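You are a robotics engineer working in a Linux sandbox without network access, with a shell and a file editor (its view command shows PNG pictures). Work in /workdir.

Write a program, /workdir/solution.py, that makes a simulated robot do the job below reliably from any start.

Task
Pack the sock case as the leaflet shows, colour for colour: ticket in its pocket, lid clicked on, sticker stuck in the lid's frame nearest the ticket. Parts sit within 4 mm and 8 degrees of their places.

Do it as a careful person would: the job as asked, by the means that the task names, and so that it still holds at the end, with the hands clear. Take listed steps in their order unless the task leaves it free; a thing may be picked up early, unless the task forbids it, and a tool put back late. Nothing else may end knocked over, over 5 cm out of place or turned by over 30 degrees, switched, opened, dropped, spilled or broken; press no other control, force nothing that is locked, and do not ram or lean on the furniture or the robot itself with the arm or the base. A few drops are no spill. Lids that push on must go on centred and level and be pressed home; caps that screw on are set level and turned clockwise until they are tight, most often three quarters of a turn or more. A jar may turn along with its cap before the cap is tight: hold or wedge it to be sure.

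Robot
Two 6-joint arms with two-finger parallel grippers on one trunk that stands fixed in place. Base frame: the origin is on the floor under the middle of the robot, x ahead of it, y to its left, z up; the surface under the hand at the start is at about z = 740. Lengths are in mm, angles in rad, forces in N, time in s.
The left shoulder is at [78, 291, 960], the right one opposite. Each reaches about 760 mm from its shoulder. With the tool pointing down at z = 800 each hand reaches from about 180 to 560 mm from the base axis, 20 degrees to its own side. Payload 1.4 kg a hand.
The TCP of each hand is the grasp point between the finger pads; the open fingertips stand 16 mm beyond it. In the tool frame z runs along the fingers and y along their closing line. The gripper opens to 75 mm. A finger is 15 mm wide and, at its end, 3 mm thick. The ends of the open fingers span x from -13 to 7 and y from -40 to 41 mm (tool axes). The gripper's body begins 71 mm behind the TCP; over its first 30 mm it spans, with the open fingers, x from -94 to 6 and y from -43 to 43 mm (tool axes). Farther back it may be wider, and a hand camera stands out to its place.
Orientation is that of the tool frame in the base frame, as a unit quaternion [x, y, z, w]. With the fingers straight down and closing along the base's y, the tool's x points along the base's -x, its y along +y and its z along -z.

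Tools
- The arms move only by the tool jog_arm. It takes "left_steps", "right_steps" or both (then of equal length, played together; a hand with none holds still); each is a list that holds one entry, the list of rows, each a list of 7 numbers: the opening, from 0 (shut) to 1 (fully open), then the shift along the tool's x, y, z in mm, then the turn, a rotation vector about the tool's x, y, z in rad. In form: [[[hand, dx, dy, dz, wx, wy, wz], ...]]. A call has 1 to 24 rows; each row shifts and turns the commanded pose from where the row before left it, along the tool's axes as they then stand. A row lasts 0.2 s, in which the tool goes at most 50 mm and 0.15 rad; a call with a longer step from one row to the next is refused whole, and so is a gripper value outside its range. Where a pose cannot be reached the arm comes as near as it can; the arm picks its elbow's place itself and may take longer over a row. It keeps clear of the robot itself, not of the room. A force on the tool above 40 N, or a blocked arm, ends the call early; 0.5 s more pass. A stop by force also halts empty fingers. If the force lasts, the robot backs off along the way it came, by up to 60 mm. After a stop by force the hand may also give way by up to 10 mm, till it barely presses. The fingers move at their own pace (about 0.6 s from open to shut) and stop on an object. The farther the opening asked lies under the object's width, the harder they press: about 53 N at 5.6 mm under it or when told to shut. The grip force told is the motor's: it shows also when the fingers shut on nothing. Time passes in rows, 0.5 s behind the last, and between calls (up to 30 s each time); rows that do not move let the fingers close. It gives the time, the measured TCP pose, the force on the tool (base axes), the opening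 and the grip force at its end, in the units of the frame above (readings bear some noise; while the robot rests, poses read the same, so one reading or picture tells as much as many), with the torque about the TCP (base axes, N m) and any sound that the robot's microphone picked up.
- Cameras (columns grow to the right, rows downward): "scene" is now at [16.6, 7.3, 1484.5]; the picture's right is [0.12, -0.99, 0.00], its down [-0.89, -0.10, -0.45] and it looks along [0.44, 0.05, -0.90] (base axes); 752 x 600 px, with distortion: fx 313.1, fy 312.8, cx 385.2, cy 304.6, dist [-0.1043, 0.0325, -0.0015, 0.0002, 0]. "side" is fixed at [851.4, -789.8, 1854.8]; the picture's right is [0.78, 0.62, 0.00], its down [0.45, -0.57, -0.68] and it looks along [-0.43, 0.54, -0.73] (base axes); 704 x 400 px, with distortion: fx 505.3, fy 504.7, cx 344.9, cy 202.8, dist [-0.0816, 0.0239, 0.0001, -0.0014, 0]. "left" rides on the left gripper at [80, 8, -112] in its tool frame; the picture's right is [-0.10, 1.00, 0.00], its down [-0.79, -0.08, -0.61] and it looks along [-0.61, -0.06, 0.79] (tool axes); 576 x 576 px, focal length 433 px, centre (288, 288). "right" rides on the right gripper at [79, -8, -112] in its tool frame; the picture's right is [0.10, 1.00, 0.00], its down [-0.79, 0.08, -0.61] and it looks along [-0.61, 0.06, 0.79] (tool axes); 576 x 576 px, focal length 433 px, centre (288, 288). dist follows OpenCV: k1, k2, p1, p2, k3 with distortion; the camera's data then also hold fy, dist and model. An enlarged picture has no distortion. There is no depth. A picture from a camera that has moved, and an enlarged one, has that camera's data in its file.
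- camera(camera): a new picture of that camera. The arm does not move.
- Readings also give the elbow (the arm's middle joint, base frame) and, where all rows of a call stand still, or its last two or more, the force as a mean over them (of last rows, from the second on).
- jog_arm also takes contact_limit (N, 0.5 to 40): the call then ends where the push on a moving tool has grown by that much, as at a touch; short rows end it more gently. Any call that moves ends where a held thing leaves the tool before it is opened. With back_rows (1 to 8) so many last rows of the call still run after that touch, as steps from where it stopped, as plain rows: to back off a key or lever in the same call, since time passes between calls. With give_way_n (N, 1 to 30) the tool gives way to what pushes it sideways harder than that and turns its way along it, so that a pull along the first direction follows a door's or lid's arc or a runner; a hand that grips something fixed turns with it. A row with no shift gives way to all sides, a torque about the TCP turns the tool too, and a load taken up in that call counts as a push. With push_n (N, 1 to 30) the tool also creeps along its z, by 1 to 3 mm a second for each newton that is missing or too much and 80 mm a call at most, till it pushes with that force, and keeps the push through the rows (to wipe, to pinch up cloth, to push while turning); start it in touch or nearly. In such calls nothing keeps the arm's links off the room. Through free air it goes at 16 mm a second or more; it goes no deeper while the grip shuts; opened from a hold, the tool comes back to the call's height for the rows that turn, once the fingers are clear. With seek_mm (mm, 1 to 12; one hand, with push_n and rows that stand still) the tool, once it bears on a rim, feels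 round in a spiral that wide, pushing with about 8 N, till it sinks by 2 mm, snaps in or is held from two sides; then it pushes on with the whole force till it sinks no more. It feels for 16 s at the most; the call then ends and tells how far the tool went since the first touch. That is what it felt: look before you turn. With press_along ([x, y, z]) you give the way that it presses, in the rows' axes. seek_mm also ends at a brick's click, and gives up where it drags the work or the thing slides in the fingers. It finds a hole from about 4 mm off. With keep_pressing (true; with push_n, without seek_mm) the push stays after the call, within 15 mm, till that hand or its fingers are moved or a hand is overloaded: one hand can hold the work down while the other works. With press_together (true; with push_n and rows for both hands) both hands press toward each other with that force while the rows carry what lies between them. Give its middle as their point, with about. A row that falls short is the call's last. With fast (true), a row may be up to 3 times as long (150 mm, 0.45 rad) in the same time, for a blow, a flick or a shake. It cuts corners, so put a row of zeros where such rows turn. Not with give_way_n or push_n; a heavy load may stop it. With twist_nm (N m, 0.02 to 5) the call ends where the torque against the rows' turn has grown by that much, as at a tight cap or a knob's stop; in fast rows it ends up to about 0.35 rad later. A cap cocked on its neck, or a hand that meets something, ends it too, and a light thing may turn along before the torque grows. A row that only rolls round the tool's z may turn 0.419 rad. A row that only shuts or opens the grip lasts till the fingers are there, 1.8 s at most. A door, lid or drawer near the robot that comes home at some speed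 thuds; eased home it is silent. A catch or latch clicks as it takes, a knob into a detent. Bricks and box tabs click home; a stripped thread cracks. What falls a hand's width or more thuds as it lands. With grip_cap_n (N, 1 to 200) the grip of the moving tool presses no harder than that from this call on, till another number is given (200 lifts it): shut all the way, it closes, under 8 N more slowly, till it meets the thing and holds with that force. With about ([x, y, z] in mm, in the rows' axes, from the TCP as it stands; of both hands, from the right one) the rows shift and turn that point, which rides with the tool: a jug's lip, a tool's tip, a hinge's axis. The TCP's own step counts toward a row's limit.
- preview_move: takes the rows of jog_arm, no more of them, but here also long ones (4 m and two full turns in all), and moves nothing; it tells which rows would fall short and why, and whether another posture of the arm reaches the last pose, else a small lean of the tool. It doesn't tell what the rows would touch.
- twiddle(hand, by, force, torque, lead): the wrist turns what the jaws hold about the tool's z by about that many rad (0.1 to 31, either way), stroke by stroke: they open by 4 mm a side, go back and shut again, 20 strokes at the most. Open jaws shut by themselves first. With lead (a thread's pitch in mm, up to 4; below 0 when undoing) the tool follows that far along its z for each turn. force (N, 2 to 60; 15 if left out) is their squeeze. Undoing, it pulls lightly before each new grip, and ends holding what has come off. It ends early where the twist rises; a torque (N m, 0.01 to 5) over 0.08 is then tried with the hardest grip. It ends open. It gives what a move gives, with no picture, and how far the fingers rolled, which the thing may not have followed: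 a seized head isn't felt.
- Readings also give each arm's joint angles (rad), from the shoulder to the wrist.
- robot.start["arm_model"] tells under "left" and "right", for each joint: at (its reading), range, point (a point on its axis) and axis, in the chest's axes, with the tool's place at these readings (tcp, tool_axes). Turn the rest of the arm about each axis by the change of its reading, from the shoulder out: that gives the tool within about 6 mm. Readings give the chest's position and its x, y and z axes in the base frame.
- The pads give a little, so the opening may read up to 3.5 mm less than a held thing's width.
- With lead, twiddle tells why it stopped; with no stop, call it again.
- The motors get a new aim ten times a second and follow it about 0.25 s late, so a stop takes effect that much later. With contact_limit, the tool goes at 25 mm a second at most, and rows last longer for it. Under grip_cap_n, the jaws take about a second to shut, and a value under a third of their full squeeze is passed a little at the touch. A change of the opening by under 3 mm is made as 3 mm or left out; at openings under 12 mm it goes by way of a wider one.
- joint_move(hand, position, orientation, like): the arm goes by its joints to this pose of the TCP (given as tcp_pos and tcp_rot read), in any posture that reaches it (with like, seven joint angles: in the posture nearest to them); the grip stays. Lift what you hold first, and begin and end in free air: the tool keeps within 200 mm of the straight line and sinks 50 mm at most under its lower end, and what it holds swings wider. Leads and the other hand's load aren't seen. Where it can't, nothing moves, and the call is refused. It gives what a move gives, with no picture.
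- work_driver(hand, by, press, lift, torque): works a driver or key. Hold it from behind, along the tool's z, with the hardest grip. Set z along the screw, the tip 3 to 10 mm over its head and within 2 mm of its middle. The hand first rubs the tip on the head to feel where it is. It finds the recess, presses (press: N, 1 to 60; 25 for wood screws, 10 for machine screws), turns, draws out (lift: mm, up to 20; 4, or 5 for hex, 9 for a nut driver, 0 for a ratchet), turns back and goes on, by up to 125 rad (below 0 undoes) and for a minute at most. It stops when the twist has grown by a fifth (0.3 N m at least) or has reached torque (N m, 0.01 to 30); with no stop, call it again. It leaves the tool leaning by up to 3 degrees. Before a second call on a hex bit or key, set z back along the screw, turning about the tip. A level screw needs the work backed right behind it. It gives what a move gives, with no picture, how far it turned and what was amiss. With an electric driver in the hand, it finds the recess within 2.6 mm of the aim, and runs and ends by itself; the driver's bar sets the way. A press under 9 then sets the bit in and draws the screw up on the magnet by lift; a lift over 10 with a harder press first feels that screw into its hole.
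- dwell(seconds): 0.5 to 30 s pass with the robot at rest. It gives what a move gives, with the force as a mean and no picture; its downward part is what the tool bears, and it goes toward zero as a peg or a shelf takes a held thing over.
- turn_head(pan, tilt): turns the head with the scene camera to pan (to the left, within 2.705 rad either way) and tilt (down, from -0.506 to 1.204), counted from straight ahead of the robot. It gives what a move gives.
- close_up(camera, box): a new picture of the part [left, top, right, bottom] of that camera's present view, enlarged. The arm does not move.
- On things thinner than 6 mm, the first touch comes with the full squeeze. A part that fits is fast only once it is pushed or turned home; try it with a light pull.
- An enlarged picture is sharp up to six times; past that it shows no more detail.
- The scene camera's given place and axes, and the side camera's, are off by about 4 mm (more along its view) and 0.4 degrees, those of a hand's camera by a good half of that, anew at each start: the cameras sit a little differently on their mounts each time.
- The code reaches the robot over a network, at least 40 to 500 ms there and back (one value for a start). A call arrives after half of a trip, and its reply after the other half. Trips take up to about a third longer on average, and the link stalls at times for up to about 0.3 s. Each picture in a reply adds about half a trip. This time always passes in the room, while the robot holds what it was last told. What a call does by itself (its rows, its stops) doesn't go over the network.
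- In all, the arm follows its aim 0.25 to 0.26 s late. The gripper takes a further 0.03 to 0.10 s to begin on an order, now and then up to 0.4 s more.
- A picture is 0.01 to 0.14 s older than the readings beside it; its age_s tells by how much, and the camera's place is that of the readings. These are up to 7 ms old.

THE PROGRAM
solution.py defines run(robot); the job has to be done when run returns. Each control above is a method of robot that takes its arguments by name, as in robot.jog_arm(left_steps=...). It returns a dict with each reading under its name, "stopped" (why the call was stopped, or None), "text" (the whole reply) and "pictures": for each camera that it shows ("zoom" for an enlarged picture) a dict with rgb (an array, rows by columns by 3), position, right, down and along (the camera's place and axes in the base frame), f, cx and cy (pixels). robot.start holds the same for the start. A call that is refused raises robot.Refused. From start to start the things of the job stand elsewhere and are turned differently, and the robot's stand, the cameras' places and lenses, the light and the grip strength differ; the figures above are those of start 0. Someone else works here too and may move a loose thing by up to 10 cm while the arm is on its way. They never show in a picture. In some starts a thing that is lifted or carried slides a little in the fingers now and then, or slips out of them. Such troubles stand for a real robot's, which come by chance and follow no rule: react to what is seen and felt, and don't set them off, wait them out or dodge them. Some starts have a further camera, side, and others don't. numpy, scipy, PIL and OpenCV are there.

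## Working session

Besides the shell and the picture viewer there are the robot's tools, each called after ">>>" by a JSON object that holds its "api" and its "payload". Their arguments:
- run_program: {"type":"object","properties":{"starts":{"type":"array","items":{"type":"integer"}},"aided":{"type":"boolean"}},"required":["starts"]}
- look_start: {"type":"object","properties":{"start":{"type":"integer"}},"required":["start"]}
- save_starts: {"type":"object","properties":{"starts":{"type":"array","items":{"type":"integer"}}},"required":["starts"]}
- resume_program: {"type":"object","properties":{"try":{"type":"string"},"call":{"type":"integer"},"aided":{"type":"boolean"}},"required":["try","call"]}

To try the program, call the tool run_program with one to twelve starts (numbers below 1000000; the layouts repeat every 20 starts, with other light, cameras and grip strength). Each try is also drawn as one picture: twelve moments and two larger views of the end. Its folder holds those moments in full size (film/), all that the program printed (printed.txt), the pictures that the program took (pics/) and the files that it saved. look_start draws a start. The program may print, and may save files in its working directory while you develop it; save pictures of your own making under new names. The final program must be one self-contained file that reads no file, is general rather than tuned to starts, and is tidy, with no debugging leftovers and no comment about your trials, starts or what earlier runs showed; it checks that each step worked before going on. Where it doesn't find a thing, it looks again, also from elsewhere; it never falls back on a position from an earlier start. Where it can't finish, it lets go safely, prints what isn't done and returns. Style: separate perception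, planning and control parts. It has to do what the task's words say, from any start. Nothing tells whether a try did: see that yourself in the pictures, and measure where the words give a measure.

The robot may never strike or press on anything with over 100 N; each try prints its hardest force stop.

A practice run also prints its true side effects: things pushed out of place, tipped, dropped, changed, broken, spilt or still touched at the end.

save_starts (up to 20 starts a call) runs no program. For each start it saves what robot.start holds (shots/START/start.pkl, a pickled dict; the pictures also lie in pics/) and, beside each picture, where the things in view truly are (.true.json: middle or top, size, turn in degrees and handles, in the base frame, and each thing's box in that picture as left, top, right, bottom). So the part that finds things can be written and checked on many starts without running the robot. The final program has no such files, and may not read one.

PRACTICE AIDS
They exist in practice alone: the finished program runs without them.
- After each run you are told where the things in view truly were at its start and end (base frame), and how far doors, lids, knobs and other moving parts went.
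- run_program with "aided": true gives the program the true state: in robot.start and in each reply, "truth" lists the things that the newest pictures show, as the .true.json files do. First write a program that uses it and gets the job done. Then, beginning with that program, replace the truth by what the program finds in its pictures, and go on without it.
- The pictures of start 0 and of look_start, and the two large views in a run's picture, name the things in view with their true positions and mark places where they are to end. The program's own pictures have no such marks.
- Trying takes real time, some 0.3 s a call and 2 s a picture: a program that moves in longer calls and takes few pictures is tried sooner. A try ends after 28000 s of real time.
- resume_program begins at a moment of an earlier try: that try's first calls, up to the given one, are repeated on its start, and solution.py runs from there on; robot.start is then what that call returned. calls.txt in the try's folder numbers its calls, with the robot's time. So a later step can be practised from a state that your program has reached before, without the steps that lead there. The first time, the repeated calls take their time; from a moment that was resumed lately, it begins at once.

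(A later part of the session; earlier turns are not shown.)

View /workdir/view/m0.png

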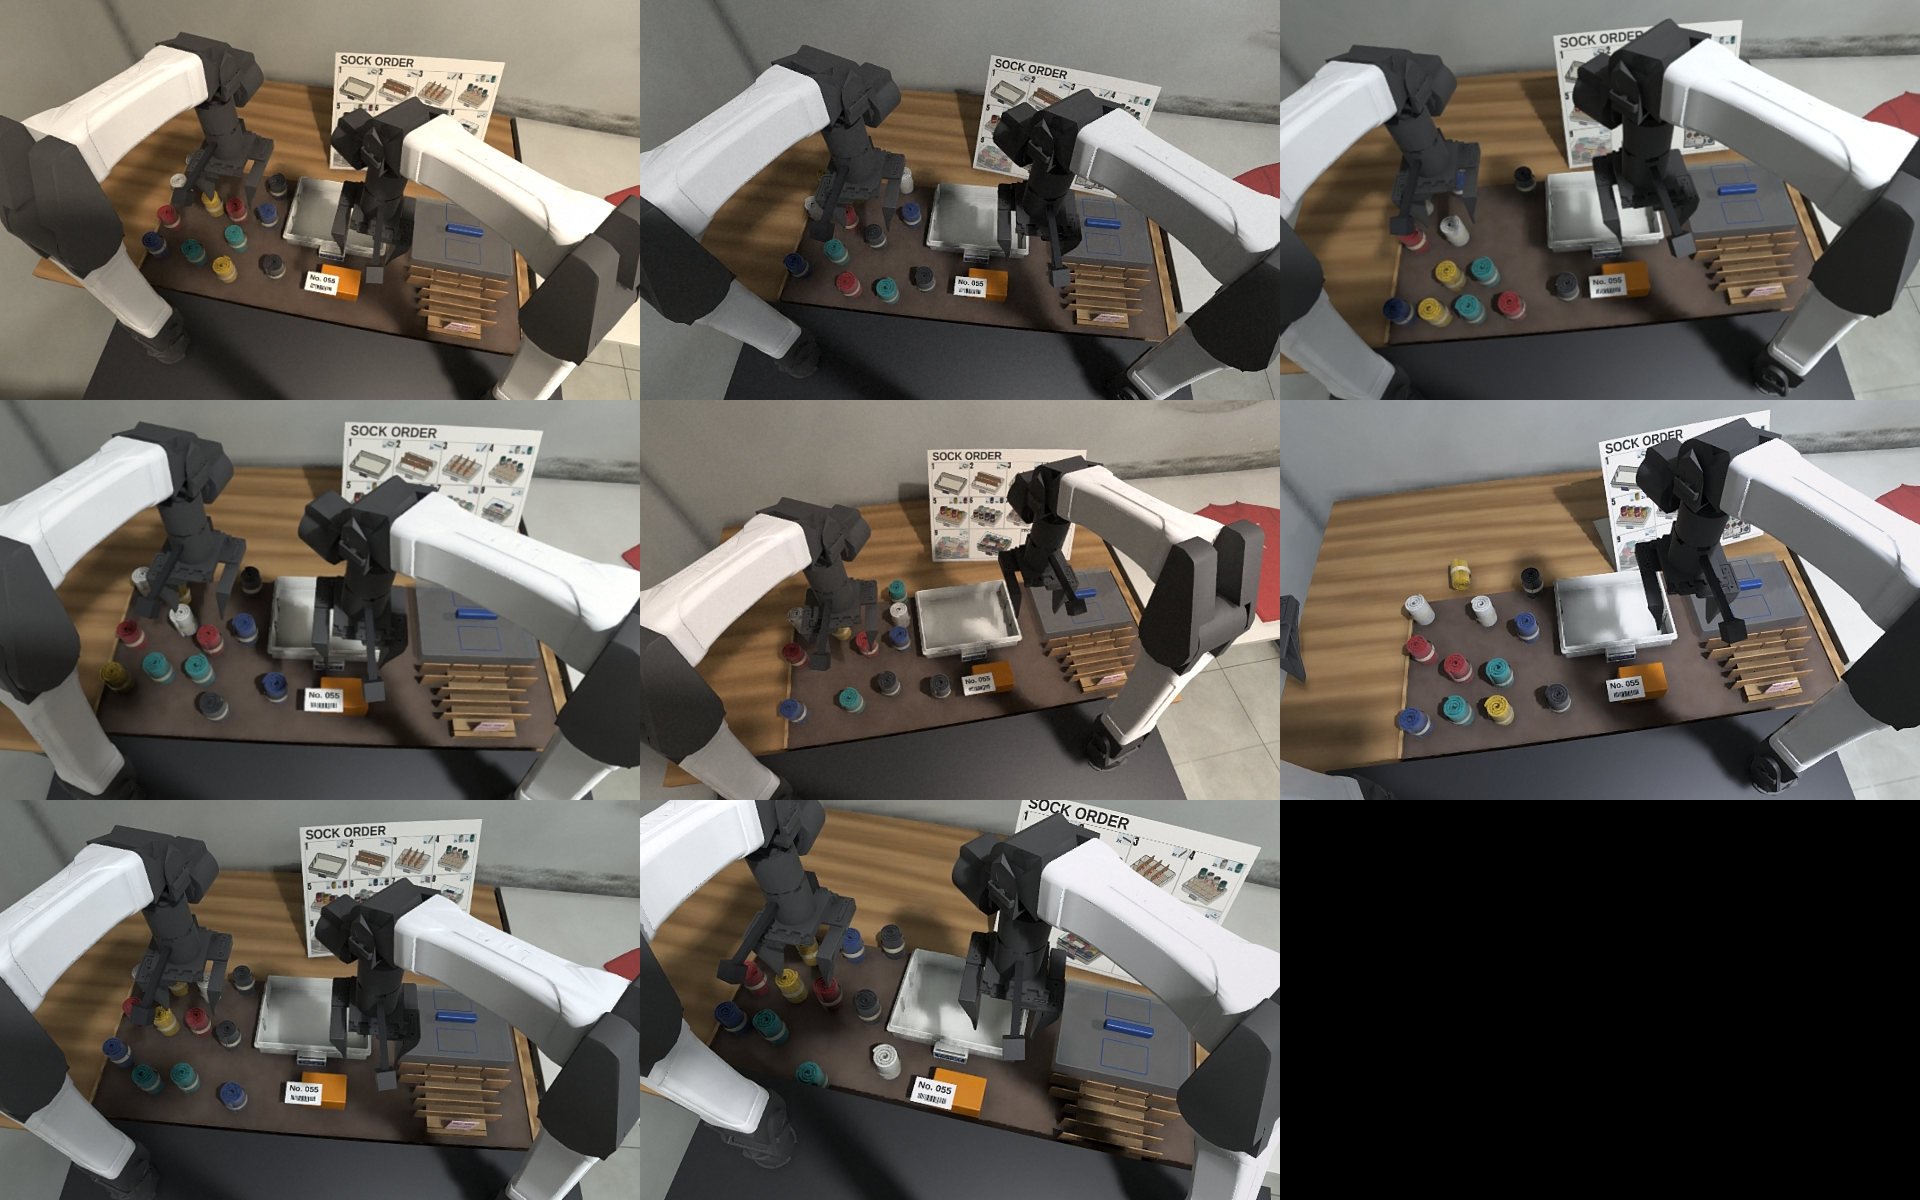

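View /workdir/view/m1.png

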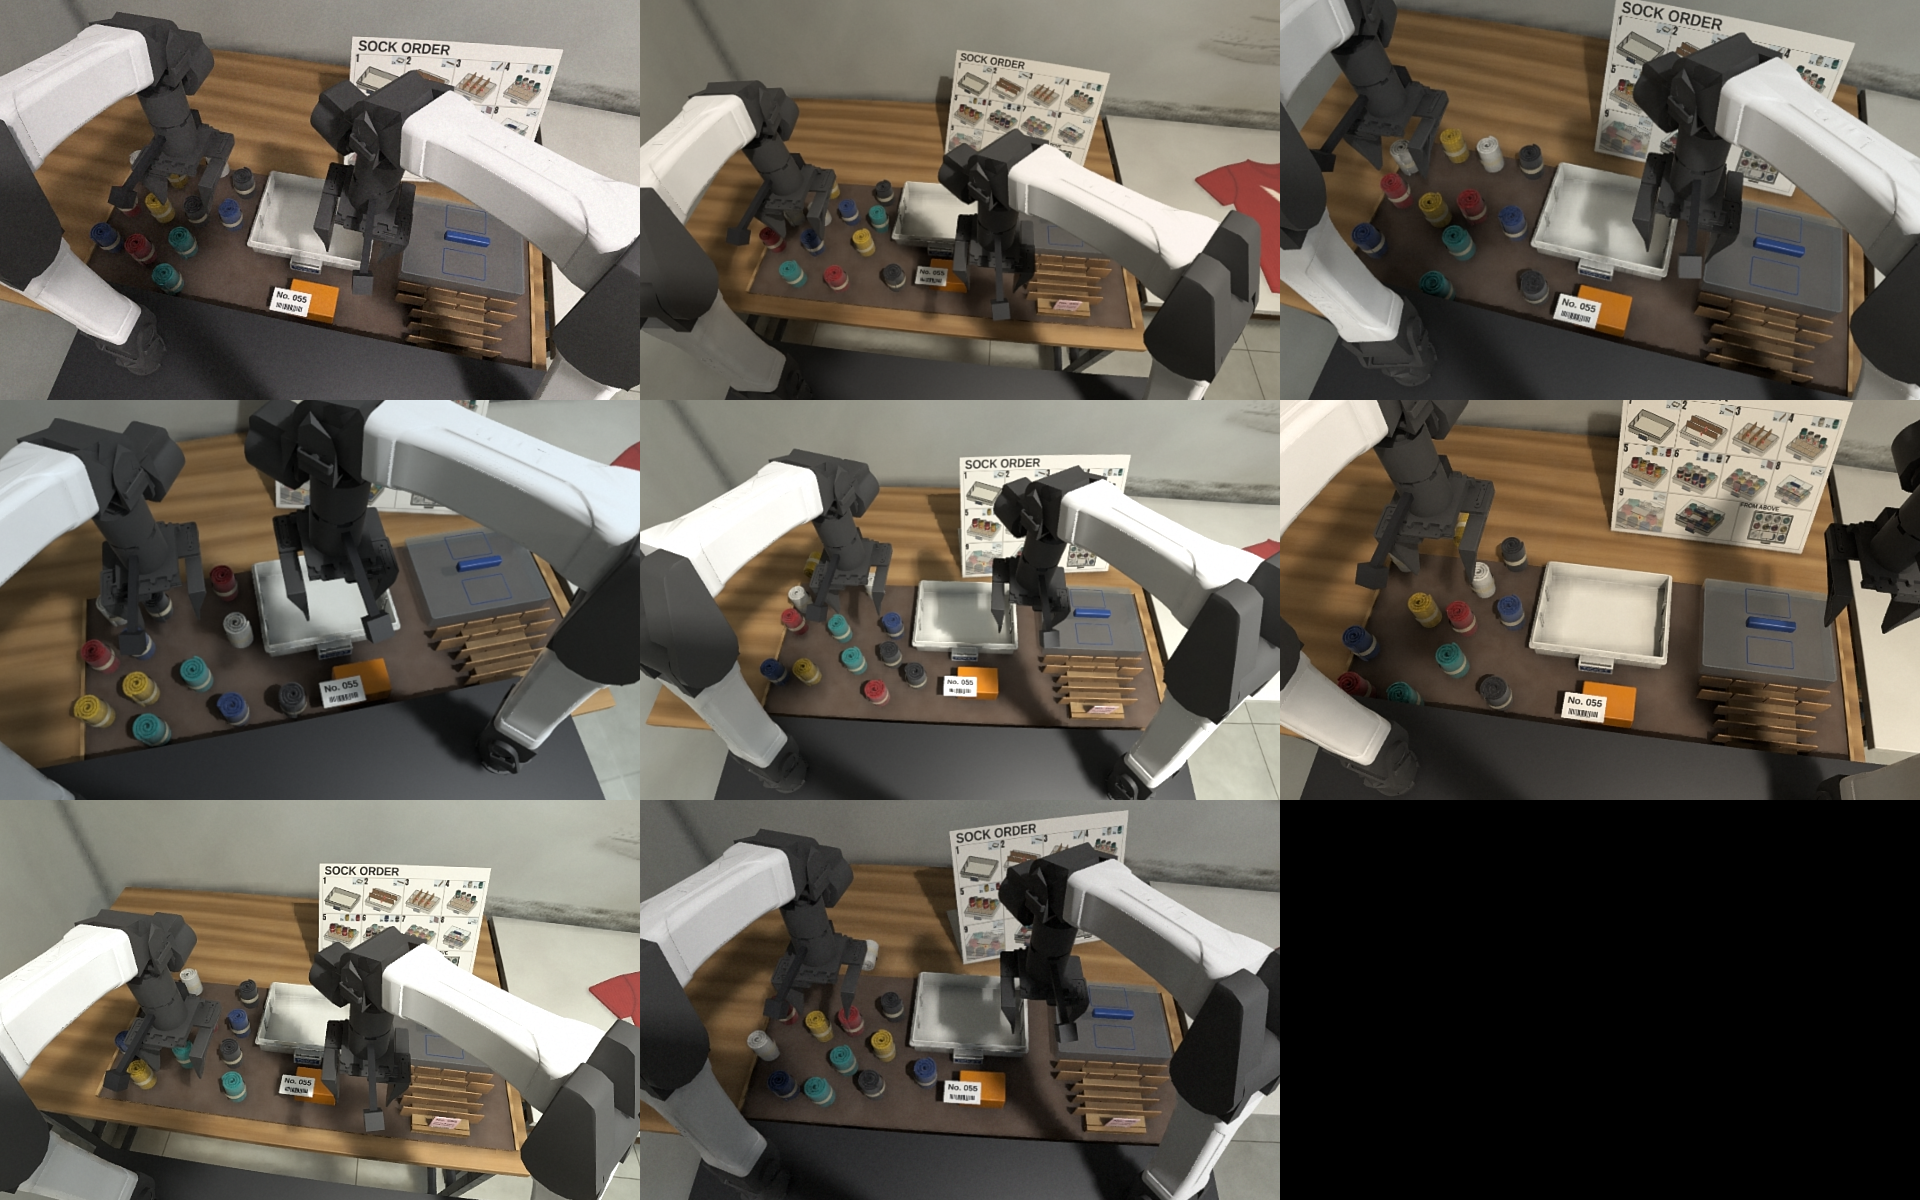

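```bash
cd /workdir; python3 -c "
import pickle, json, glob, numpy as np
for i in range(20):
    T={}
    for f in glob.glob(f'shots/{i}/pics/*.true.json'):
        for t in json.load(open(f))['things']:
            T[(t['name'],tuple(t['centre']))]=t
    s=pickle.load(open(f'shots/{i}/start.pkl','rb'));P=s['pictures']
    print('---',i,len(T),s['left_tcp_pos'],s['right_tcp_pos'],s['chest position'],s['head pan, tilt'],P['scene']['position'],P['scene']['f'],P['scene']['rgb'].shape,'side' in P, P['left']['f'],P['right']['f'])
    print('   ',[(t['name'][:5],t['centre'],t['yaw']) for k,t in sorted(T.items()) if 'roll' not in k[0] and 'short' not in k[0]])
    r=np.array([t['centre'] for k,t in T.items() if 'roll' in k[0]]); print('    rolls',r.min(0),r.max(0), set(t['tilt'] for t in T.values()))
"
```

```text
--- 0 16 [296.2, 157.8, 972.4] [265.9, -59.9, 974.3] [-0.1, 0.0, 960.1] [0.115, 1.11] [  16.6    7.3 1484.5] 313.1 (600, 752, 3) True 432.9 432.9
    [('long ', [321.0, -310.0, 774.0], -90.0), ('long ', [346.0, -310.0, 774.0], -90.0), ('pink ', [221.0, -310.0, 786.0], -90.0)]
    rolls [258.  81. 782.] [540. 410. 782.] {0}
--- 1 16 [298.7, 259.4, 1011.0] [270.2, -32.7, 973.9] [-0.0, -0.2, 960.0] [0.176, 1.019] [  24.    12.6 1487.1] 421.1 (600, 752, 3) True 432.9 432.9
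    [('long ', [421.0, -210.0, 774.0], -90.0), ('long ', [446.0, -210.0, 774.0], -90.0), ('pink ', [321.0, -210.0, 786.0], -90.0)]
    rolls [341. 236. 782.] [623. 519. 782.] {0}
--- 2 16 [307.0, 128.8, 973.5] [308.0, -129.8, 973.3] [-0.0, 0.1, 959.8] [-0.131, 1.103] [  16.9   -8.3 1484.9] 351.2 (600, 752, 3) True 432.9 432.9
    [('long ', [321.0, -410.0, 774.0], -90.0), ('long ', [346.0, -410.0, 774.0], -90.0), ('pink ', [221.0, -410.0, 786.0], -90.0)]
    rolls [242.  -3. 782.] [550. 317. 782.] {0}
--- 3 16 [278.1, 183.0, 1011.1] [310.4, -118.2, 973.9] [0.0, -0.0, 960.1] [0.072, 1.087] [  18.4    4.6 1485.9] 431.7 (600, 752, 3) True 432.9 432.9
    [('long ', [321.0, -310.0, 774.0], -90.0), ('long ', [346.0, -310.0, 774.0], -90.0), ('pink ', [221.0, -310.0, 786.0], -90.0)]
    rolls [244. 164. 782.] [546. 428. 782.] {0}
--- 4 16 [319.6, 231.7, 994.0] [268.8, -24.4, 974.2] [0.2, 0.1, 959.9] [0.197, 1.103] [  16.2   12.4 1484.8] 325.4 (600, 752, 3) True 432.9 432.9
    [('long ', [321.0, -260.0, 774.0], -90.0), ('long ', [346.0, -260.0, 774.0], -90.0), ('pink ', [221.0, -260.0, 786.0], -90.0)]
    rolls [256. 163. 782.] [535. 470. 782.] {0}
--- 5 16 [277.8, 184.9, 1020.7] [254.9, -93.6, 999.7] [0.1, -0.0, 960.0] [0.101, 1.096] [  17.6    6.5 1485.3] 324.5 (600, 752, 3) True 432.9 432.9
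    [('long ', [321.0, -310.0, 774.0], -90.0), ('long ', [346.0, -310.0, 774.0], -90.0), ('pink ', [221.0, -310.0, 786.0], -90.0)]
    rolls [237. 104. 782.] [554. 420. 782.] {0}
--- 6 16 [339.2, 202.7, 973.2] [256.5, -92.7, 1019.5] [0.1, 0.1, 959.9] [-0.089, 1.114] [  16.5   -5.6 1484.2] 366.9 (600, 752, 3) True 432.9 432.9
    [('long ', [321.0, -360.0, 774.0], -90.0), ('long ', [346.0, -360.0, 774.0], -90.0), ('pink ', [221.0, -360.0, 786.0], -90.0)]
    rolls [241.  29. 782.] [543. 360. 782.] {0}
--- 7 16 [342.9, 197.1, 973.5] [268.3, -49.8, 973.7] [-0.2, -0.0, 959.9] [0.035, 1.089] [  18.4    2.3 1485.7] 389.0 (600, 752, 3) True 432.9 432.9
    [('long ', [321.0, -310.0, 774.0], -90.0), ('long ', [346.0, -310.0, 774.0], -90.0), ('pink ', [221.0, -310.0, 786.0], -90.0)]
    rolls [246. 167. 782.] [537. 410. 782.] {0}
--- 8 16 [307.1, 133.3, 973.8] [331.4, -216.2, 972.7] [-0.1, 0.1, 960.2] [-0.169, 1.096] [  17.   -10.8 1485.2] 323.2 (600, 752, 3) True 432.9 432.9
    [('long ', [321.0, -410.0, 774.0], -90.0), ('long ', [346.0, -410.0, 774.0], -90.0), ('pink ', [221.0, -410.0, 786.0], -90.0)]
    rolls [274. -16. 782.] [558. 327. 782.] {0}
--- 9 16 [277.1, 443.3, 996.1] [282.4, -180.2, 1012.5] [0.0, 0.2, 960.4] [-0.141, 1.101] [  17.   -9. 1485.] 375.7 (600, 752, 3) True 432.9 432.9
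    [('long ', [321.0, -410.0, 774.0], -90.0), ('long ', [346.0, -410.0, 774.0], -90.0), ('pink ', [221.0, -410.0, 786.0], -90.0)]
    rolls [257.  30. 763.] [624. 324. 782.] {0, 90}
--- 10 16 [323.1, 230.4, 997.1] [266.8, -56.1, 974.5] [0.1, -0.1, 960.1] [0.075, 1.094] [  17.9    4.9 1485.4] 373.0 (600, 752, 3) True 432.9 432.9
    [('long ', [321.0, -260.0, 774.0], -90.0), ('long ', [346.0, -260.0, 774.0], -90.0), ('pink ', [221.0, -260.0, 786.0], -90.0)]
    rolls [273. 216. 782.] [539. 457. 782.] {0}
--- 11 16 [291.3, 307.9, 972.7] [272.5, 12.1, 975.7] [-0.0, -0.0, 959.9] [0.23, 1.143] [  13.    13.9 1482.4] 420.0 (600, 752, 3) True 432.9 432.9
    [('long ', [271.0, -210.0, 774.0], -90.0), ('long ', [296.0, -210.0, 774.0], -90.0)]
    rolls [193. 195. 782.] [512. 528. 782.] {0}
--- 12 16 [286.3, 274.9, 972.4] [268.0, -16.0, 975.4] [0.0, 0.0, 960.0] [0.208, 1.127] [  14.4   12.7 1483.3] 380.0 (600, 752, 3) True 432.9 432.9
    [('long ', [271.0, -210.0, 774.0], -90.0), ('long ', [296.0, -210.0, 774.0], -90.0), ('pink ', [171.0, -210.0, 786.0], -90.0)]
    rolls [212. 264. 782.] [506. 510. 782.] {0}
--- 13 16 [331.6, 326.2, 993.7] [269.0, -25.0, 973.9] [-0.1, -0.1, 960.0] [0.094, 1.018] [  22.9    6.5 1490.5] 335.8 (600, 752, 3) True 432.9 432.9
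    [('long ', [421.0, -210.0, 774.0], -90.0), ('long ', [446.0, -210.0, 774.0], -90.0), ('pink ', [321.0, -210.0, 786.0], -90.0)]
    rolls [340. 185. 782.] [624. 526. 782.] {0}
--- 14 16 [311.1, 396.2, 973.1] [272.4, -15.1, 974.8] [-0.0, 0.1, 959.9] [0.251, 1.117] [  14.5   15.6 1483.9] 432.5 (600, 752, 3) True 432.9 432.9
    [('long ', [271.0, -210.0, 774.0], -90.0), ('long ', [296.0, -210.0, 774.0], -90.0)]
    rolls [194. 182. 782.] [495. 527. 782.] {0}
--- 15 16 [309.9, 132.0, 974.0] [256.0, -96.7, 1024.4] [-0.0, -0.1, 959.9] [-0.195, 1.154] [  12.7  -11.7 1481.7] 431.8 (600, 752, 3) True 432.9 432.9
    [('long ', [271.0, -410.0, 774.0], -90.0), ('long ', [296.0, -410.0, 774.0], -90.0), ('pink ', [171.0, -410.0, 786.0], -90.0)]
    rolls [211. -19. 782.] [472. 318. 782.] {0}
--- 16 16 [344.3, 191.5, 973.9] [315.3, -109.6, 973.6] [0.2, -0.1, 960.0] [0.044, 1.1] [  17.7    2.8 1485.1] 331.1 (600, 752, 3) True 432.9 432.9
    [('long ', [321.0, -310.0, 774.0], -90.0), ('long ', [346.0, -310.0, 774.0], -90.0), ('pink ', [221.0, -310.0, 786.0], -90.0)]
    rolls [245.  98. 764.] [618. 422. 782.] {0, 90}
--- 17 16 [307.2, 247.9, 1022.9] [306.1, -298.7, 1020.3] [0.2, -0.0, 960.0] [0.138, 1.136] [  14.6    8.4 1482.7] 430.5 (600, 752, 3) True 432.9 432.9
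    [('long ', [271.0, -260.0, 774.0], -90.0), ('long ', [296.0, -260.0, 774.0], -90.0), ('pink ', [171.0, -260.0, 786.0], -90.0)]
    rolls [186. 200. 764.] [574. 466. 782.] {0, 90}
--- 18 16 [282.3, 278.7, 972.4] [270.7, -19.2, 973.7] [0.1, -0.1, 959.9] [0.133, 0.998] [  23.8    9.4 1491.9] 368.2 (600, 752, 3) True 432.9 432.9
    [('long ', [421.0, -210.0, 774.0], -90.0), ('long ', [446.0, -210.0, 774.0], -90.0), ('pink ', [321.0, -210.0, 786.0], -90.0)]
    rolls [348. 234. 764.] [727. 528. 782.] {0, 90}
--- 19 16 [324.3, 227.7, 972.9] [316.7, -104.6, 973.7] [0.1, -0.0, 960.0] [0.066, 1.101] [  17.4    4.2 1484.9] 379.0 (600, 752, 3) True 432.9 432.9
    [('long ', [321.0, -310.0, 774.0], -90.0), ('long ', [346.0, -310.0, 774.0], -90.0), ('pink ', [221.0, -310.0, 786.0], -90.0)]
    rolls [250. 163. 763.] [618. 428. 782.] {0, 90}
```

```bash
cd /workdir; cat > solution.py <<'EOF'
import numpy as np, pickle, json
def run(robot):
    print(robot.start.keys())
    print(robot.start.get('truth'))
    print([a for a in dir(robot) if not a.startswith('__')])
    r=robot.jog_arm(left_steps=[[[1,0,30,-10,0,0,0]]*9], right_steps=[[[1,0,-40,-10,0,0,0]]*9])
    print(r['text']); print(r.keys(), r['pictures'].keys())
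    r=robot.camera(camera='scene'); print(r['text']); print(r.keys())
    r=robot.close_up(camera='scene', box=[395,120,585,260]); print(r['text']); print(r.get('truth'))
    for b in ([405,140,490,205],[485,140,570,205],[405,190,490,255],[480,190,565,255],[345,230,475,360],[465,240,595,390]):
        r=robot.close_up(camera='scene', box=b); print(r.get('truth'))
        print({k:(v if k!='rgb' else v.shape) for k,v in r['pictures']['zoom'].items()})
EOF
```

```text
(no output)
```

>>> {"api": "run_program", "payload": {"starts": [0], "aided": true}}

```text
start 0: the program ran to its end; ended at 7 s after 9 calls; force stops 0; side effects: none; picture: runs/002_start0/film.png
truly, at the start (base frame, mm): long divider middle [346.0, -310.0, 774.0], turned -90.0 degrees; long divider middle [321.0, -310.0, 774.0], turned -90.0 degrees; short divider middle [296.0, -310.0, 774.0], turned -90.0 degrees; short divider middle [271.0, -310.0, 774.0], turned -90.0 degrees; short divider middle [246.0, -310.0, 774.0], turned -90.0 degrees; pink ticket middle [221.0, -310.0, 786.0], turned -90.0 degrees; teal rolled face cloth middle [297.0, 288.0, 782.0], turned -4.0 degrees; white rolled face cloth middle [447.0, 164.0, 782.0], turned -164.0 degrees; white rolled face cloth middle [499.0, 368.0, 782.0], turned 179.0 degrees; teal rolled face cloth middle [321.0, 367.0, 782.0], turned -179.0 degrees; red sock roll middle [415.0, 246.0, 782.0], turned 98.0 degrees; yellow sock roll middle [540.0, 285.0, 782.0], turned 10.0 degrees; red sock roll middle [415.0, 410.0, 782.0], turned -168.0 degrees; yellow sock roll middle [415.0, 328.0, 782.0], turned -121.0 degrees; black sock roll middle [258.0, 81.0, 782.0], turned 27.0 degrees; black sock roll middle [302.0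, 176.0, 782.0], turned -7.0 degrees
truly, at the end (base frame, mm): long divider middle [346.0, -310.0, 774.0], turned -90.0 degrees; long divider middle [321.0, -310.0, 774.0], turned -90.0 degrees; short divider middle [296.0, -310.0, 774.0], turned -90.0 degrees; short divider middle [271.0, -310.0, 774.0], turned -90.0 degrees; short divider middle [246.0, -310.0, 774.0], turned -90.0 degrees; pink ticket middle [221.0, -310.0, 786.0], turned -90.0 degrees; teal rolled face cloth middle [297.0, 288.0, 782.0], turned -4.0 degrees; white rolled face cloth middle [447.0, 164.0, 782.0], turned -164.0 degrees; white rolled face cloth middle [499.0, 368.0, 782.0], turned 179.0 degrees; teal rolled face cloth middle [321.0, 367.0, 782.0], turned -179.0 degrees; red sock roll middle [415.0, 246.0, 782.0], turned 98.0 degrees; yellow sock roll middle [540.0, 285.0, 782.0], turned 10.0 degrees; red sock roll middle [415.0, 410.0, 782.0], turned -168.0 degrees; yellow sock roll middle [415.0, 328.0, 782.0], turned -121.0 degrees; black sock roll middle [258.0, 81.0, 782.0], turned 27.0 degrees; black sock roll middle [302.0, 176.0, 782.0], turned -7.0 degrees
: -90.0, 'tilt': 0, 'foot_top_z': [753.0, 795.0]}, {'name': 'long divider', 'centre': [321.0, -310.0, 774.0], 'size': [228.0, 2.0, 42.0], 'yaw': -90.0, 'tilt': 0, 'foot_top_z': [753.0, 795.0]}, {'name': 'short divider', 'centre': [296.0, -310.0, 774.0], 'size': [169.0, 2.0, 42.0], 'yaw': -90.0, 'tilt': 0, 'foot_top_z': [753.0, 795.0]}, {'name': 'short divider', 'centre': [271.0, -310.0, 774.0], 'size': [169.0, 2.0, 42.0], 'yaw': -90.0, 'tilt': 0, 'foot_top_z': [753.0, 795.0]}, {'name': 'short divider', 'centre': [246.0, -310.0, 774.0], 'size': [169.0, 2.0, 42.0], 'yaw': -90.0, 'tilt': 0, 'foot_top_z': [753.0, 795.0]},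 {'name': 'pink ticket', 'centre': [221.0, -310.0, 786.0], 'size': [52.0, 2.0, 66.0], 'yaw': -90.0, 'tilt': 0, 'foot_top_z': [753.0, 819.0]}, {'name': 'teal rolled face cloth', 'centre': [297.0, 288.0, 782.0], 'size': [47.0, 47.0, 66.0], 'yaw': -4.0, 'tilt': 0, 'foot_top_z': [749.0, 815.0]}, {'name': 'white rolled face cloth', 'centre': [447.0, 164.0, 782.0], 'size': [47.0, 47.0, 66.0], 'yaw': -164.0, 'tilt': 0, 'foot_top_z': [749.0, 815.0]}, {'name': 'white rolled face cloth', 'centre': [499.0, 368.0, 782.0], 'size': [47.0, 47.0, 66.0], 'yaw': 179.0, 'tilt': 0, 'foot_top_z': [749.0, 815.0]}, {'name': 'teal rolled face cloth', 'centre': [321.0, 367.0, 782.0], 'size': [47.0, 47.0, 66.0], 'yaw': -179.0, 'tilt': 0, 'foot_top_z': [749.0, 815.0]}, {'name': 'red sock roll', 'centre': [415.0, 246.0, 782.0], 'size': [47.0, 47.0, 66.0], 'yaw': 98.0, 'tilt': 0, 'foot_top_z': [749.0, 815.0]}, {'name': 'yellow sock roll', 'centre': [540.0, 285.0, 782.0], 'size': [47.0, 47.0, 66.0], 'yaw': 10.0, 'tilt': 0, 'foot_top_z': [749.0, 815.0]}, {'name': 'red sock roll', 'centre': [415.0, 410.0, 782.0], 'size': [47.0, 47.0, 66.0], 'yaw': -168.0, 'tilt': 0, 'foot_top_z': [749.0, 815.0]}, {'name': 'yellow sock roll', 'centre': [415.0, 328.0, 782.0], 'size': [47.0, 47.0, 66.0], 'yaw': -121.0, 'tilt': 0, 'foot_top_z': [749.0, 815.0]}, {'name': 'black sock roll', 'centre': [258.0, 81.0, 782.0], 'size': [47.0, 47.0, 66.0], 'yaw': 27.0, 'tilt': 0, 'foot_top_z': [749.0, 815.0]}, {'name': 'black sock roll', 'centre': [302.0, 176.0, 782.0], 'size': [47.0, 47.0, 66.0], 'yaw': -7.0, 'tilt': 0, 'foot_top_z': [749.0, 815.0]}]
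{'position': array([  16.6,    7.3, 1484.5]), 'right': array([ 0.1151, -0.9934,  0.    ]), 'down': array([-0.8894, -0.103 , -0.4454]), 'along': array([ 0.4425,  0.0513, -0.8953]), 'f': 1188.7, 'cx': -195.7, 'cy': 256.3, 'age_s': 0.03, 'rgb': (599, 752, 3)}
```

```bash
cd /workdir; ls -R runs/002_start0 | head -60; cut -c1-400 runs/002_start0/printed.txt | head -70; cat runs/002_start0/calls.txt
```

```text
runs/002_start0:
calls.txt
film
film.png
pics
printed.txt
solution.py

runs/002_start0/film:
00_0s.png
01_0s.png
02_0s.png
03_3s.png
04_3s.png
05_3s.png
06_3s.png
07_3s.png
08_3s.png
09_7s.png
10_7s.png
11_7s.png

runs/002_start0/pics:
000_left.json
000_left.png
000_right.json
000_right.png
000_scene.json
000_scene.png
000_side.json
000_side.png
002_scene.json
002_scene.png
003_zoom.json
003_zoom.png
004_zoom.json
004_zoom.png
005_zoom.json
005_zoom.png
006_zoom.json
006_zoom.png
007_zoom.json
007_zoom.png
008_zoom.json
008_zoom.png
009_zoom.json
009_zoom.png
dict_keys(['stopped', 'text', 'time_s', 'left_tcp_pos', 'left_tcp_rot', 'left_ft_force', 'left_torque', 'left_finger_gap', 'left_finger_force', 'left_joint angles', 'left_elbow', 'right_tcp_pos', 'right_tcp_rot', 'right_ft_force', 'right_torque', 'right_finger_gap', 'right_finger_force', 'right_joint angles', 'right_elbow', 'chest position', 'chest axes', 'head pan, tilt', 'truth', 'pictures', 'ar
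[{'name': 'long divider', 'centre': [346.0, -310.0, 774.0], 'size': [228.0, 2.0, 42.0], 'yaw': -90.0, 'tilt': 0, 'foot_top_z': [753.0, 795.0]}, {'name': 'long divider', 'centre': [321.0, -310.0, 774.0], 'size': [228.0, 2.0, 42.0], 'yaw': -90.0, 'tilt': 0, 'foot_top_z': [753.0, 795.0]}, {'name': 'short divider', 'centre': [296.0, -310.0, 774.0], 'size': [169.0, 2.0, 42.0], 'yaw': -90.0, 'tilt': 0, 
['Refused', '_answer', '_n', 'start']
time_s: 2.2
left_tcp_pos: [296.1, 353.1, 1033.2]
left_tcp_rot: [-0.01, 1.0, 0.01, 0.006]
left_ft_force: [-2.9, 0.1, -3.3]
left_torque: [0.09, -0.07, 0.02]
left_finger_gap: 74.9
left_finger_force: 0.0
left_joint angles: [-0.18, 0.054, 0.0, 1.555, 1.517, 1.588, -0.162]
left_elbow: [93.9, 306.2, 1224.0]
left hand out of reach, approached as far as the arm can: row 7 (row 7: joint 4 at its end (1 is at the shoulder); short by 17.0 mm and 0.0 rad)
right_tcp_pos: [273.0, -319.7, 1029.0]
right_tcp_rot: [0.008, 1.0, -0.005, 0.0]
right_ft_force: [-0.7, 0.6, -2.3]
right_torque: [-0.02, -0.11, -0.02]
right_finger_gap: 74.9
right_finger_force: 0.1
right_joint angles: [-0.073, -0.038, 0.0, 1.669, 1.511, 1.581, -0.056]
right_elbow: [70.0, -300.9, 1223.9]
right hand out of reach, approached as far as the arm can: row 7 (row 7: joint 4 at its end (1 is at the shoulder); short by 21.0 mm and 0.0 rad)
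left joints allow a turn about the tool's z of: [1.745, -2.094]
right joints allow a turn about the tool's z of: [1.222, -1.047]
chest position: [-0.1, 0.0, 960.1]
chest axes: [[1.0, 0.0, 0.0], [0.0, 1.0, 0.0], [0.0, 0.0, 1.0]]
head pan, tilt: [0.115, 1.11]
dict_keys(['stopped', 'text', 'time_s', 'left_tcp_pos', 'left_tcp_rot', 'left_ft_force', 'left_torque', 'left_finger_gap', 'left_finger_force', 'left_joint angles', 'left_elbow', 'left hand out of reach, approached as far as the arm can', 'right_tcp_pos', 'right_tcp_rot', 'right_ft_force', 'right_torque', 'right_finger_gap', 'right_finger_force', 'right_joint angles', 'right_elbow', 'right hand ou
taken
dict_keys(['stopped', 'text', 'taken', 'truth', 'pictures'])
3.70 times; it has an f, cx and cy of its own
[{'name': 'long divider', 'centre': [346.0, -310.0, 774.0], 'size': [228.0, 2.0, 42.0], 'yaw': -90.0, 'tilt': 0, 'foot_top_z': [753.0, 795.0]}, {'name': 'long divider', 'centre': [321.0, -310.0, 774.0], 'size': [228.0, 2.0, 42.0], 'yaw': -90.0, 'tilt': 0, 'foot_top_z': [753.0, 795.0]}, {'name': 'short divider', 'centre': [296.0, -310.0, 774.0], 'size': [169.0, 2.0, 42.0], 'yaw': -90.0, 'tilt': 0, 
[{'name': 'long divider', 'centre': [346.0, -310.0, 774.0], 'size': [228.0, 2.0, 42.0], 'yaw': -90.0, 'tilt': 0, 'foot_top_z': [753.0, 795.0]}, {'name': 'long divider', 'centre': [321.0, -310.0, 774.0], 'size': [228.0, 2.0, 42.0], 'yaw': -90.0, 'tilt': 0, 'foot_top_z': [753.0, 795.0]}, {'name': 'short divider', 'centre': [296.0, -310.0, 774.0], 'size': [169.0, 2.0, 42.0], 'yaw': -90.0, 'tilt': 0, 
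{'position': array([  16.6,    7.3, 1484.5]), 'right': array([ 0.1151, -0.9934,  0.    ]), 'down': array([-0.8894, -0.103 , -0.4454]), 'along': array([ 0.4425,  0.0513, -0.8953]), 'f': 2656.4, 'cx': -170.0, 'cy': 1450.4, 'age_s': 0.016, 'rgb': (599, 752, 3)}
[{'name': 'long divider', 'centre': [346.0, -310.0, 774.0], 'size': [228.0, 2.0, 42.0], 'yaw': -90.0, 'tilt': 0, 'foot_top_z': [753.0, 795.0]}, {'name': 'long divider', 'centre': [321.0, -310.0, 774.0], 'size': [228.0, 2.0, 42.0], 'yaw': -90.0, 'tilt': 0, 'foot_top_z': [753.0, 795.0]}, {'name': 'short divider', 'centre': [296.0, -310.0, 774.0], 'size': [169.0, 2.0, 42.0], 'yaw': -90.0, 'tilt': 0, 
{'position': array([  16.6,    7.3, 1484.5]), 'right': array([ 0.1151, -0.9934,  0.    ]), 'down': array([-0.8894, -0.103 , -0.4454]), 'along': array([ 0.4425,  0.0513, -0.8953]), 'f': 2510.2, 'cx': -815.6, 'cy': 1403.8, 'age_s': 0.017, 'rgb': (599, 752, 3)}
[{'name': 'long divider', 'centre': [346.0, -310.0, 774.0], 'size': [228.0, 2.0, 42.0], 'yaw': -90.0, 'tilt': 0, 'foot_top_z': [753.0, 795.0]}, {'name': 'long divider', 'centre': [321.0, -310.0, 774.0], 'size': [228.0, 2.0, 42.0], 'yaw': -90.0, 'tilt': 0, 'foot_top_z': [753.0, 795.0]}, {'name': 'short divider', 'centre': [296.0, -310.0, 774.0], 'size': [169.0, 2.0, 42.0], 'yaw': -90.0, 'tilt': 0, 
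{'position': array([  16.6,    7.3, 1484.5]), 'right': array([ 0.1151, -0.9934,  0.    ]), 'down': array([-0.8894, -0.103 , -0.4454]), 'along': array([ 0.4425,  0.0513, -0.8953]), 'f': 2691.5, 'cx': -170.7, 'cy': 1017.4, 'age_s': 0.018, 'rgb': (599, 752, 3)}
[{'name': 'long divider', 'centre': [346.0, -310.0, 774.0], 'size': [228.0, 2.0, 42.0], 'yaw': -90.0, 'tilt': 0, 'foot_top_z': [753.0, 795.0]}, {'name': 'long divider', 'centre': [321.0, -310.0, 774.0], 'size': [228.0, 2.0, 42.0], 'yaw': -90.0, 'tilt': 0, 'foot_top_z': [753.0, 795.0]}, {'name': 'short divider', 'centre': [296.0, -310.0, 774.0], 'size': [169.0, 2.0, 42.0], 'yaw': -90.0, 'tilt': 0, 
{'position': array([  16.6,    7.3, 1484.5]), 'right': array([ 0.1151, -0.9934,  0.    ]), 'down': array([-0.8894, -0.103 , -0.4454]), 'along': array([ 0.4425,  0.0513, -0.8953]), 'f': 2558.7, 'cx': -783.4, 'cy': 993.3, 'age_s': 0.018, 'rgb': (599, 752, 3)}
[{'name': 'long divider', 'centre': [346.0, -310.0, 774.0], 'size': [228.0, 2.0, 42.0], 'yaw': -90.0, 'tilt': 0, 'foot_top_z': [753.0, 795.0]}, {'name': 'long divider', 'centre': [321.0, -310.0, 774.0], 'size': [228.0, 2.0, 42.0], 'yaw': -90.0, 'tilt': 0, 'foot_top_z': [753.0, 795.0]}, {'name': 'short divider', 'centre': [296.0, -310.0, 774.0], 'size': [169.0, 2.0, 42.0], 'yaw': -90.0, 'tilt': 0, 
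{'position': array([  16.6,    7.3, 1484.5]), 'right': array([ 0.1151, -0.9934,  0.    ]), 'down': array([-0.8894, -0.103 , -0.4454]), 'along': array([ 0.4425,  0.0513, -0.8953]), 'f': 1423.1, 'cx': 261.0, 'cy': 343.7, 'age_s': 0.019, 'rgb': (599, 752, 3)}
[{'name': 'long divider', 'centre': [346.0, -310.0, 774.0], 'size': [228.0, 2.0, 42.0], 'yaw': -90.0, 'tilt': 0, 'foot_top_z': [753.0, 795.0]}, {'name': 'long divider', 'centre': [321.0, -310.0, 774.0], 'size': [228.0, 2.0, 42.0], 'yaw': -90.0, 'tilt': 0, 'foot_top_z': [753.0, 795.0]}, {'name': 'short divider', 'centre': [296.0, -310.0, 774.0], 'size': [169.0, 2.0, 42.0], 'yaw': -90.0, 'tilt': 0, 
{'position': array([  16.6,    7.3, 1484.5]), 'right': array([ 0.1151, -0.9934,  0.    ]), 'down': array([-0.8894, -0.103 , -0.4454]), 'along': array([ 0.4425,  0.0513, -0.8953]), 'f': 1188.7, 'cx': -195.7, 'cy': 256.3, 'age_s': 0.03, 'rgb': (599, 752, 3)}
1 2.2 s jog_arm
2 2.6 s camera
3 3.2 s close_up
4 3.8 s close_up
5 4.4 s close_up
6 5.0 s close_up
7 5.6 s close_up
8 6.2 s close_up
9 6.8 s close_up
```

View /workdir/runs/002_start0/film.png

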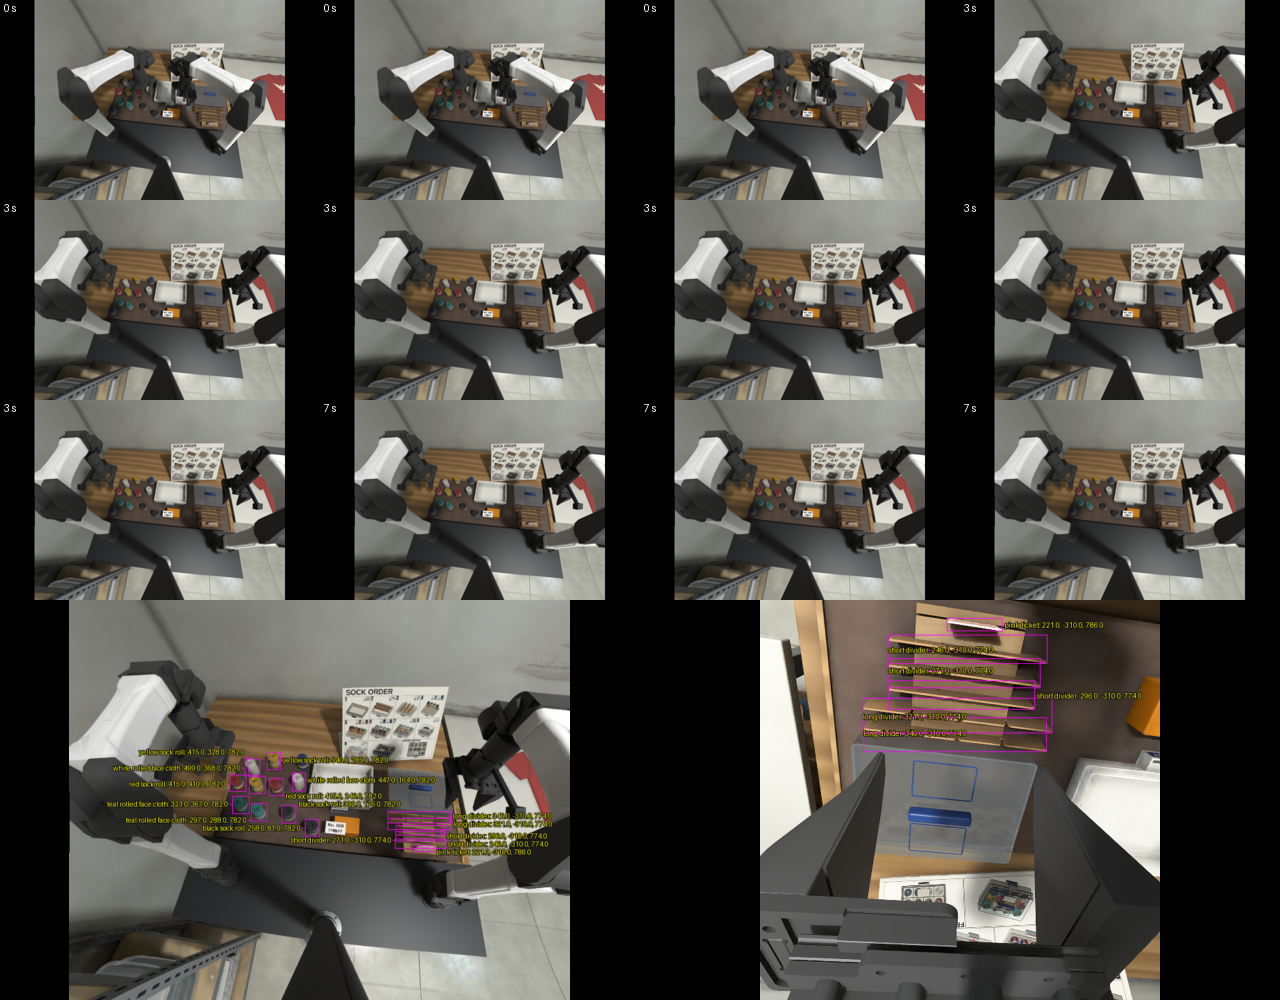

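```bash
cd /workdir; python3 -c "
import cv2, numpy as np
p='runs/002_start0/pics/'
ims=[cv2.imread(p+f'00{i}_zoom.png') for i in (4,5,6,7,8,9)]
cv2.imwrite('view/a.png',np.vstack([np.hstack(ims[:2]),np.hstack(ims[2:4])]))
cv2.imwrite('view/b.png',np.hstack(ims[4:6]))
"
```

```text
(no output)
```

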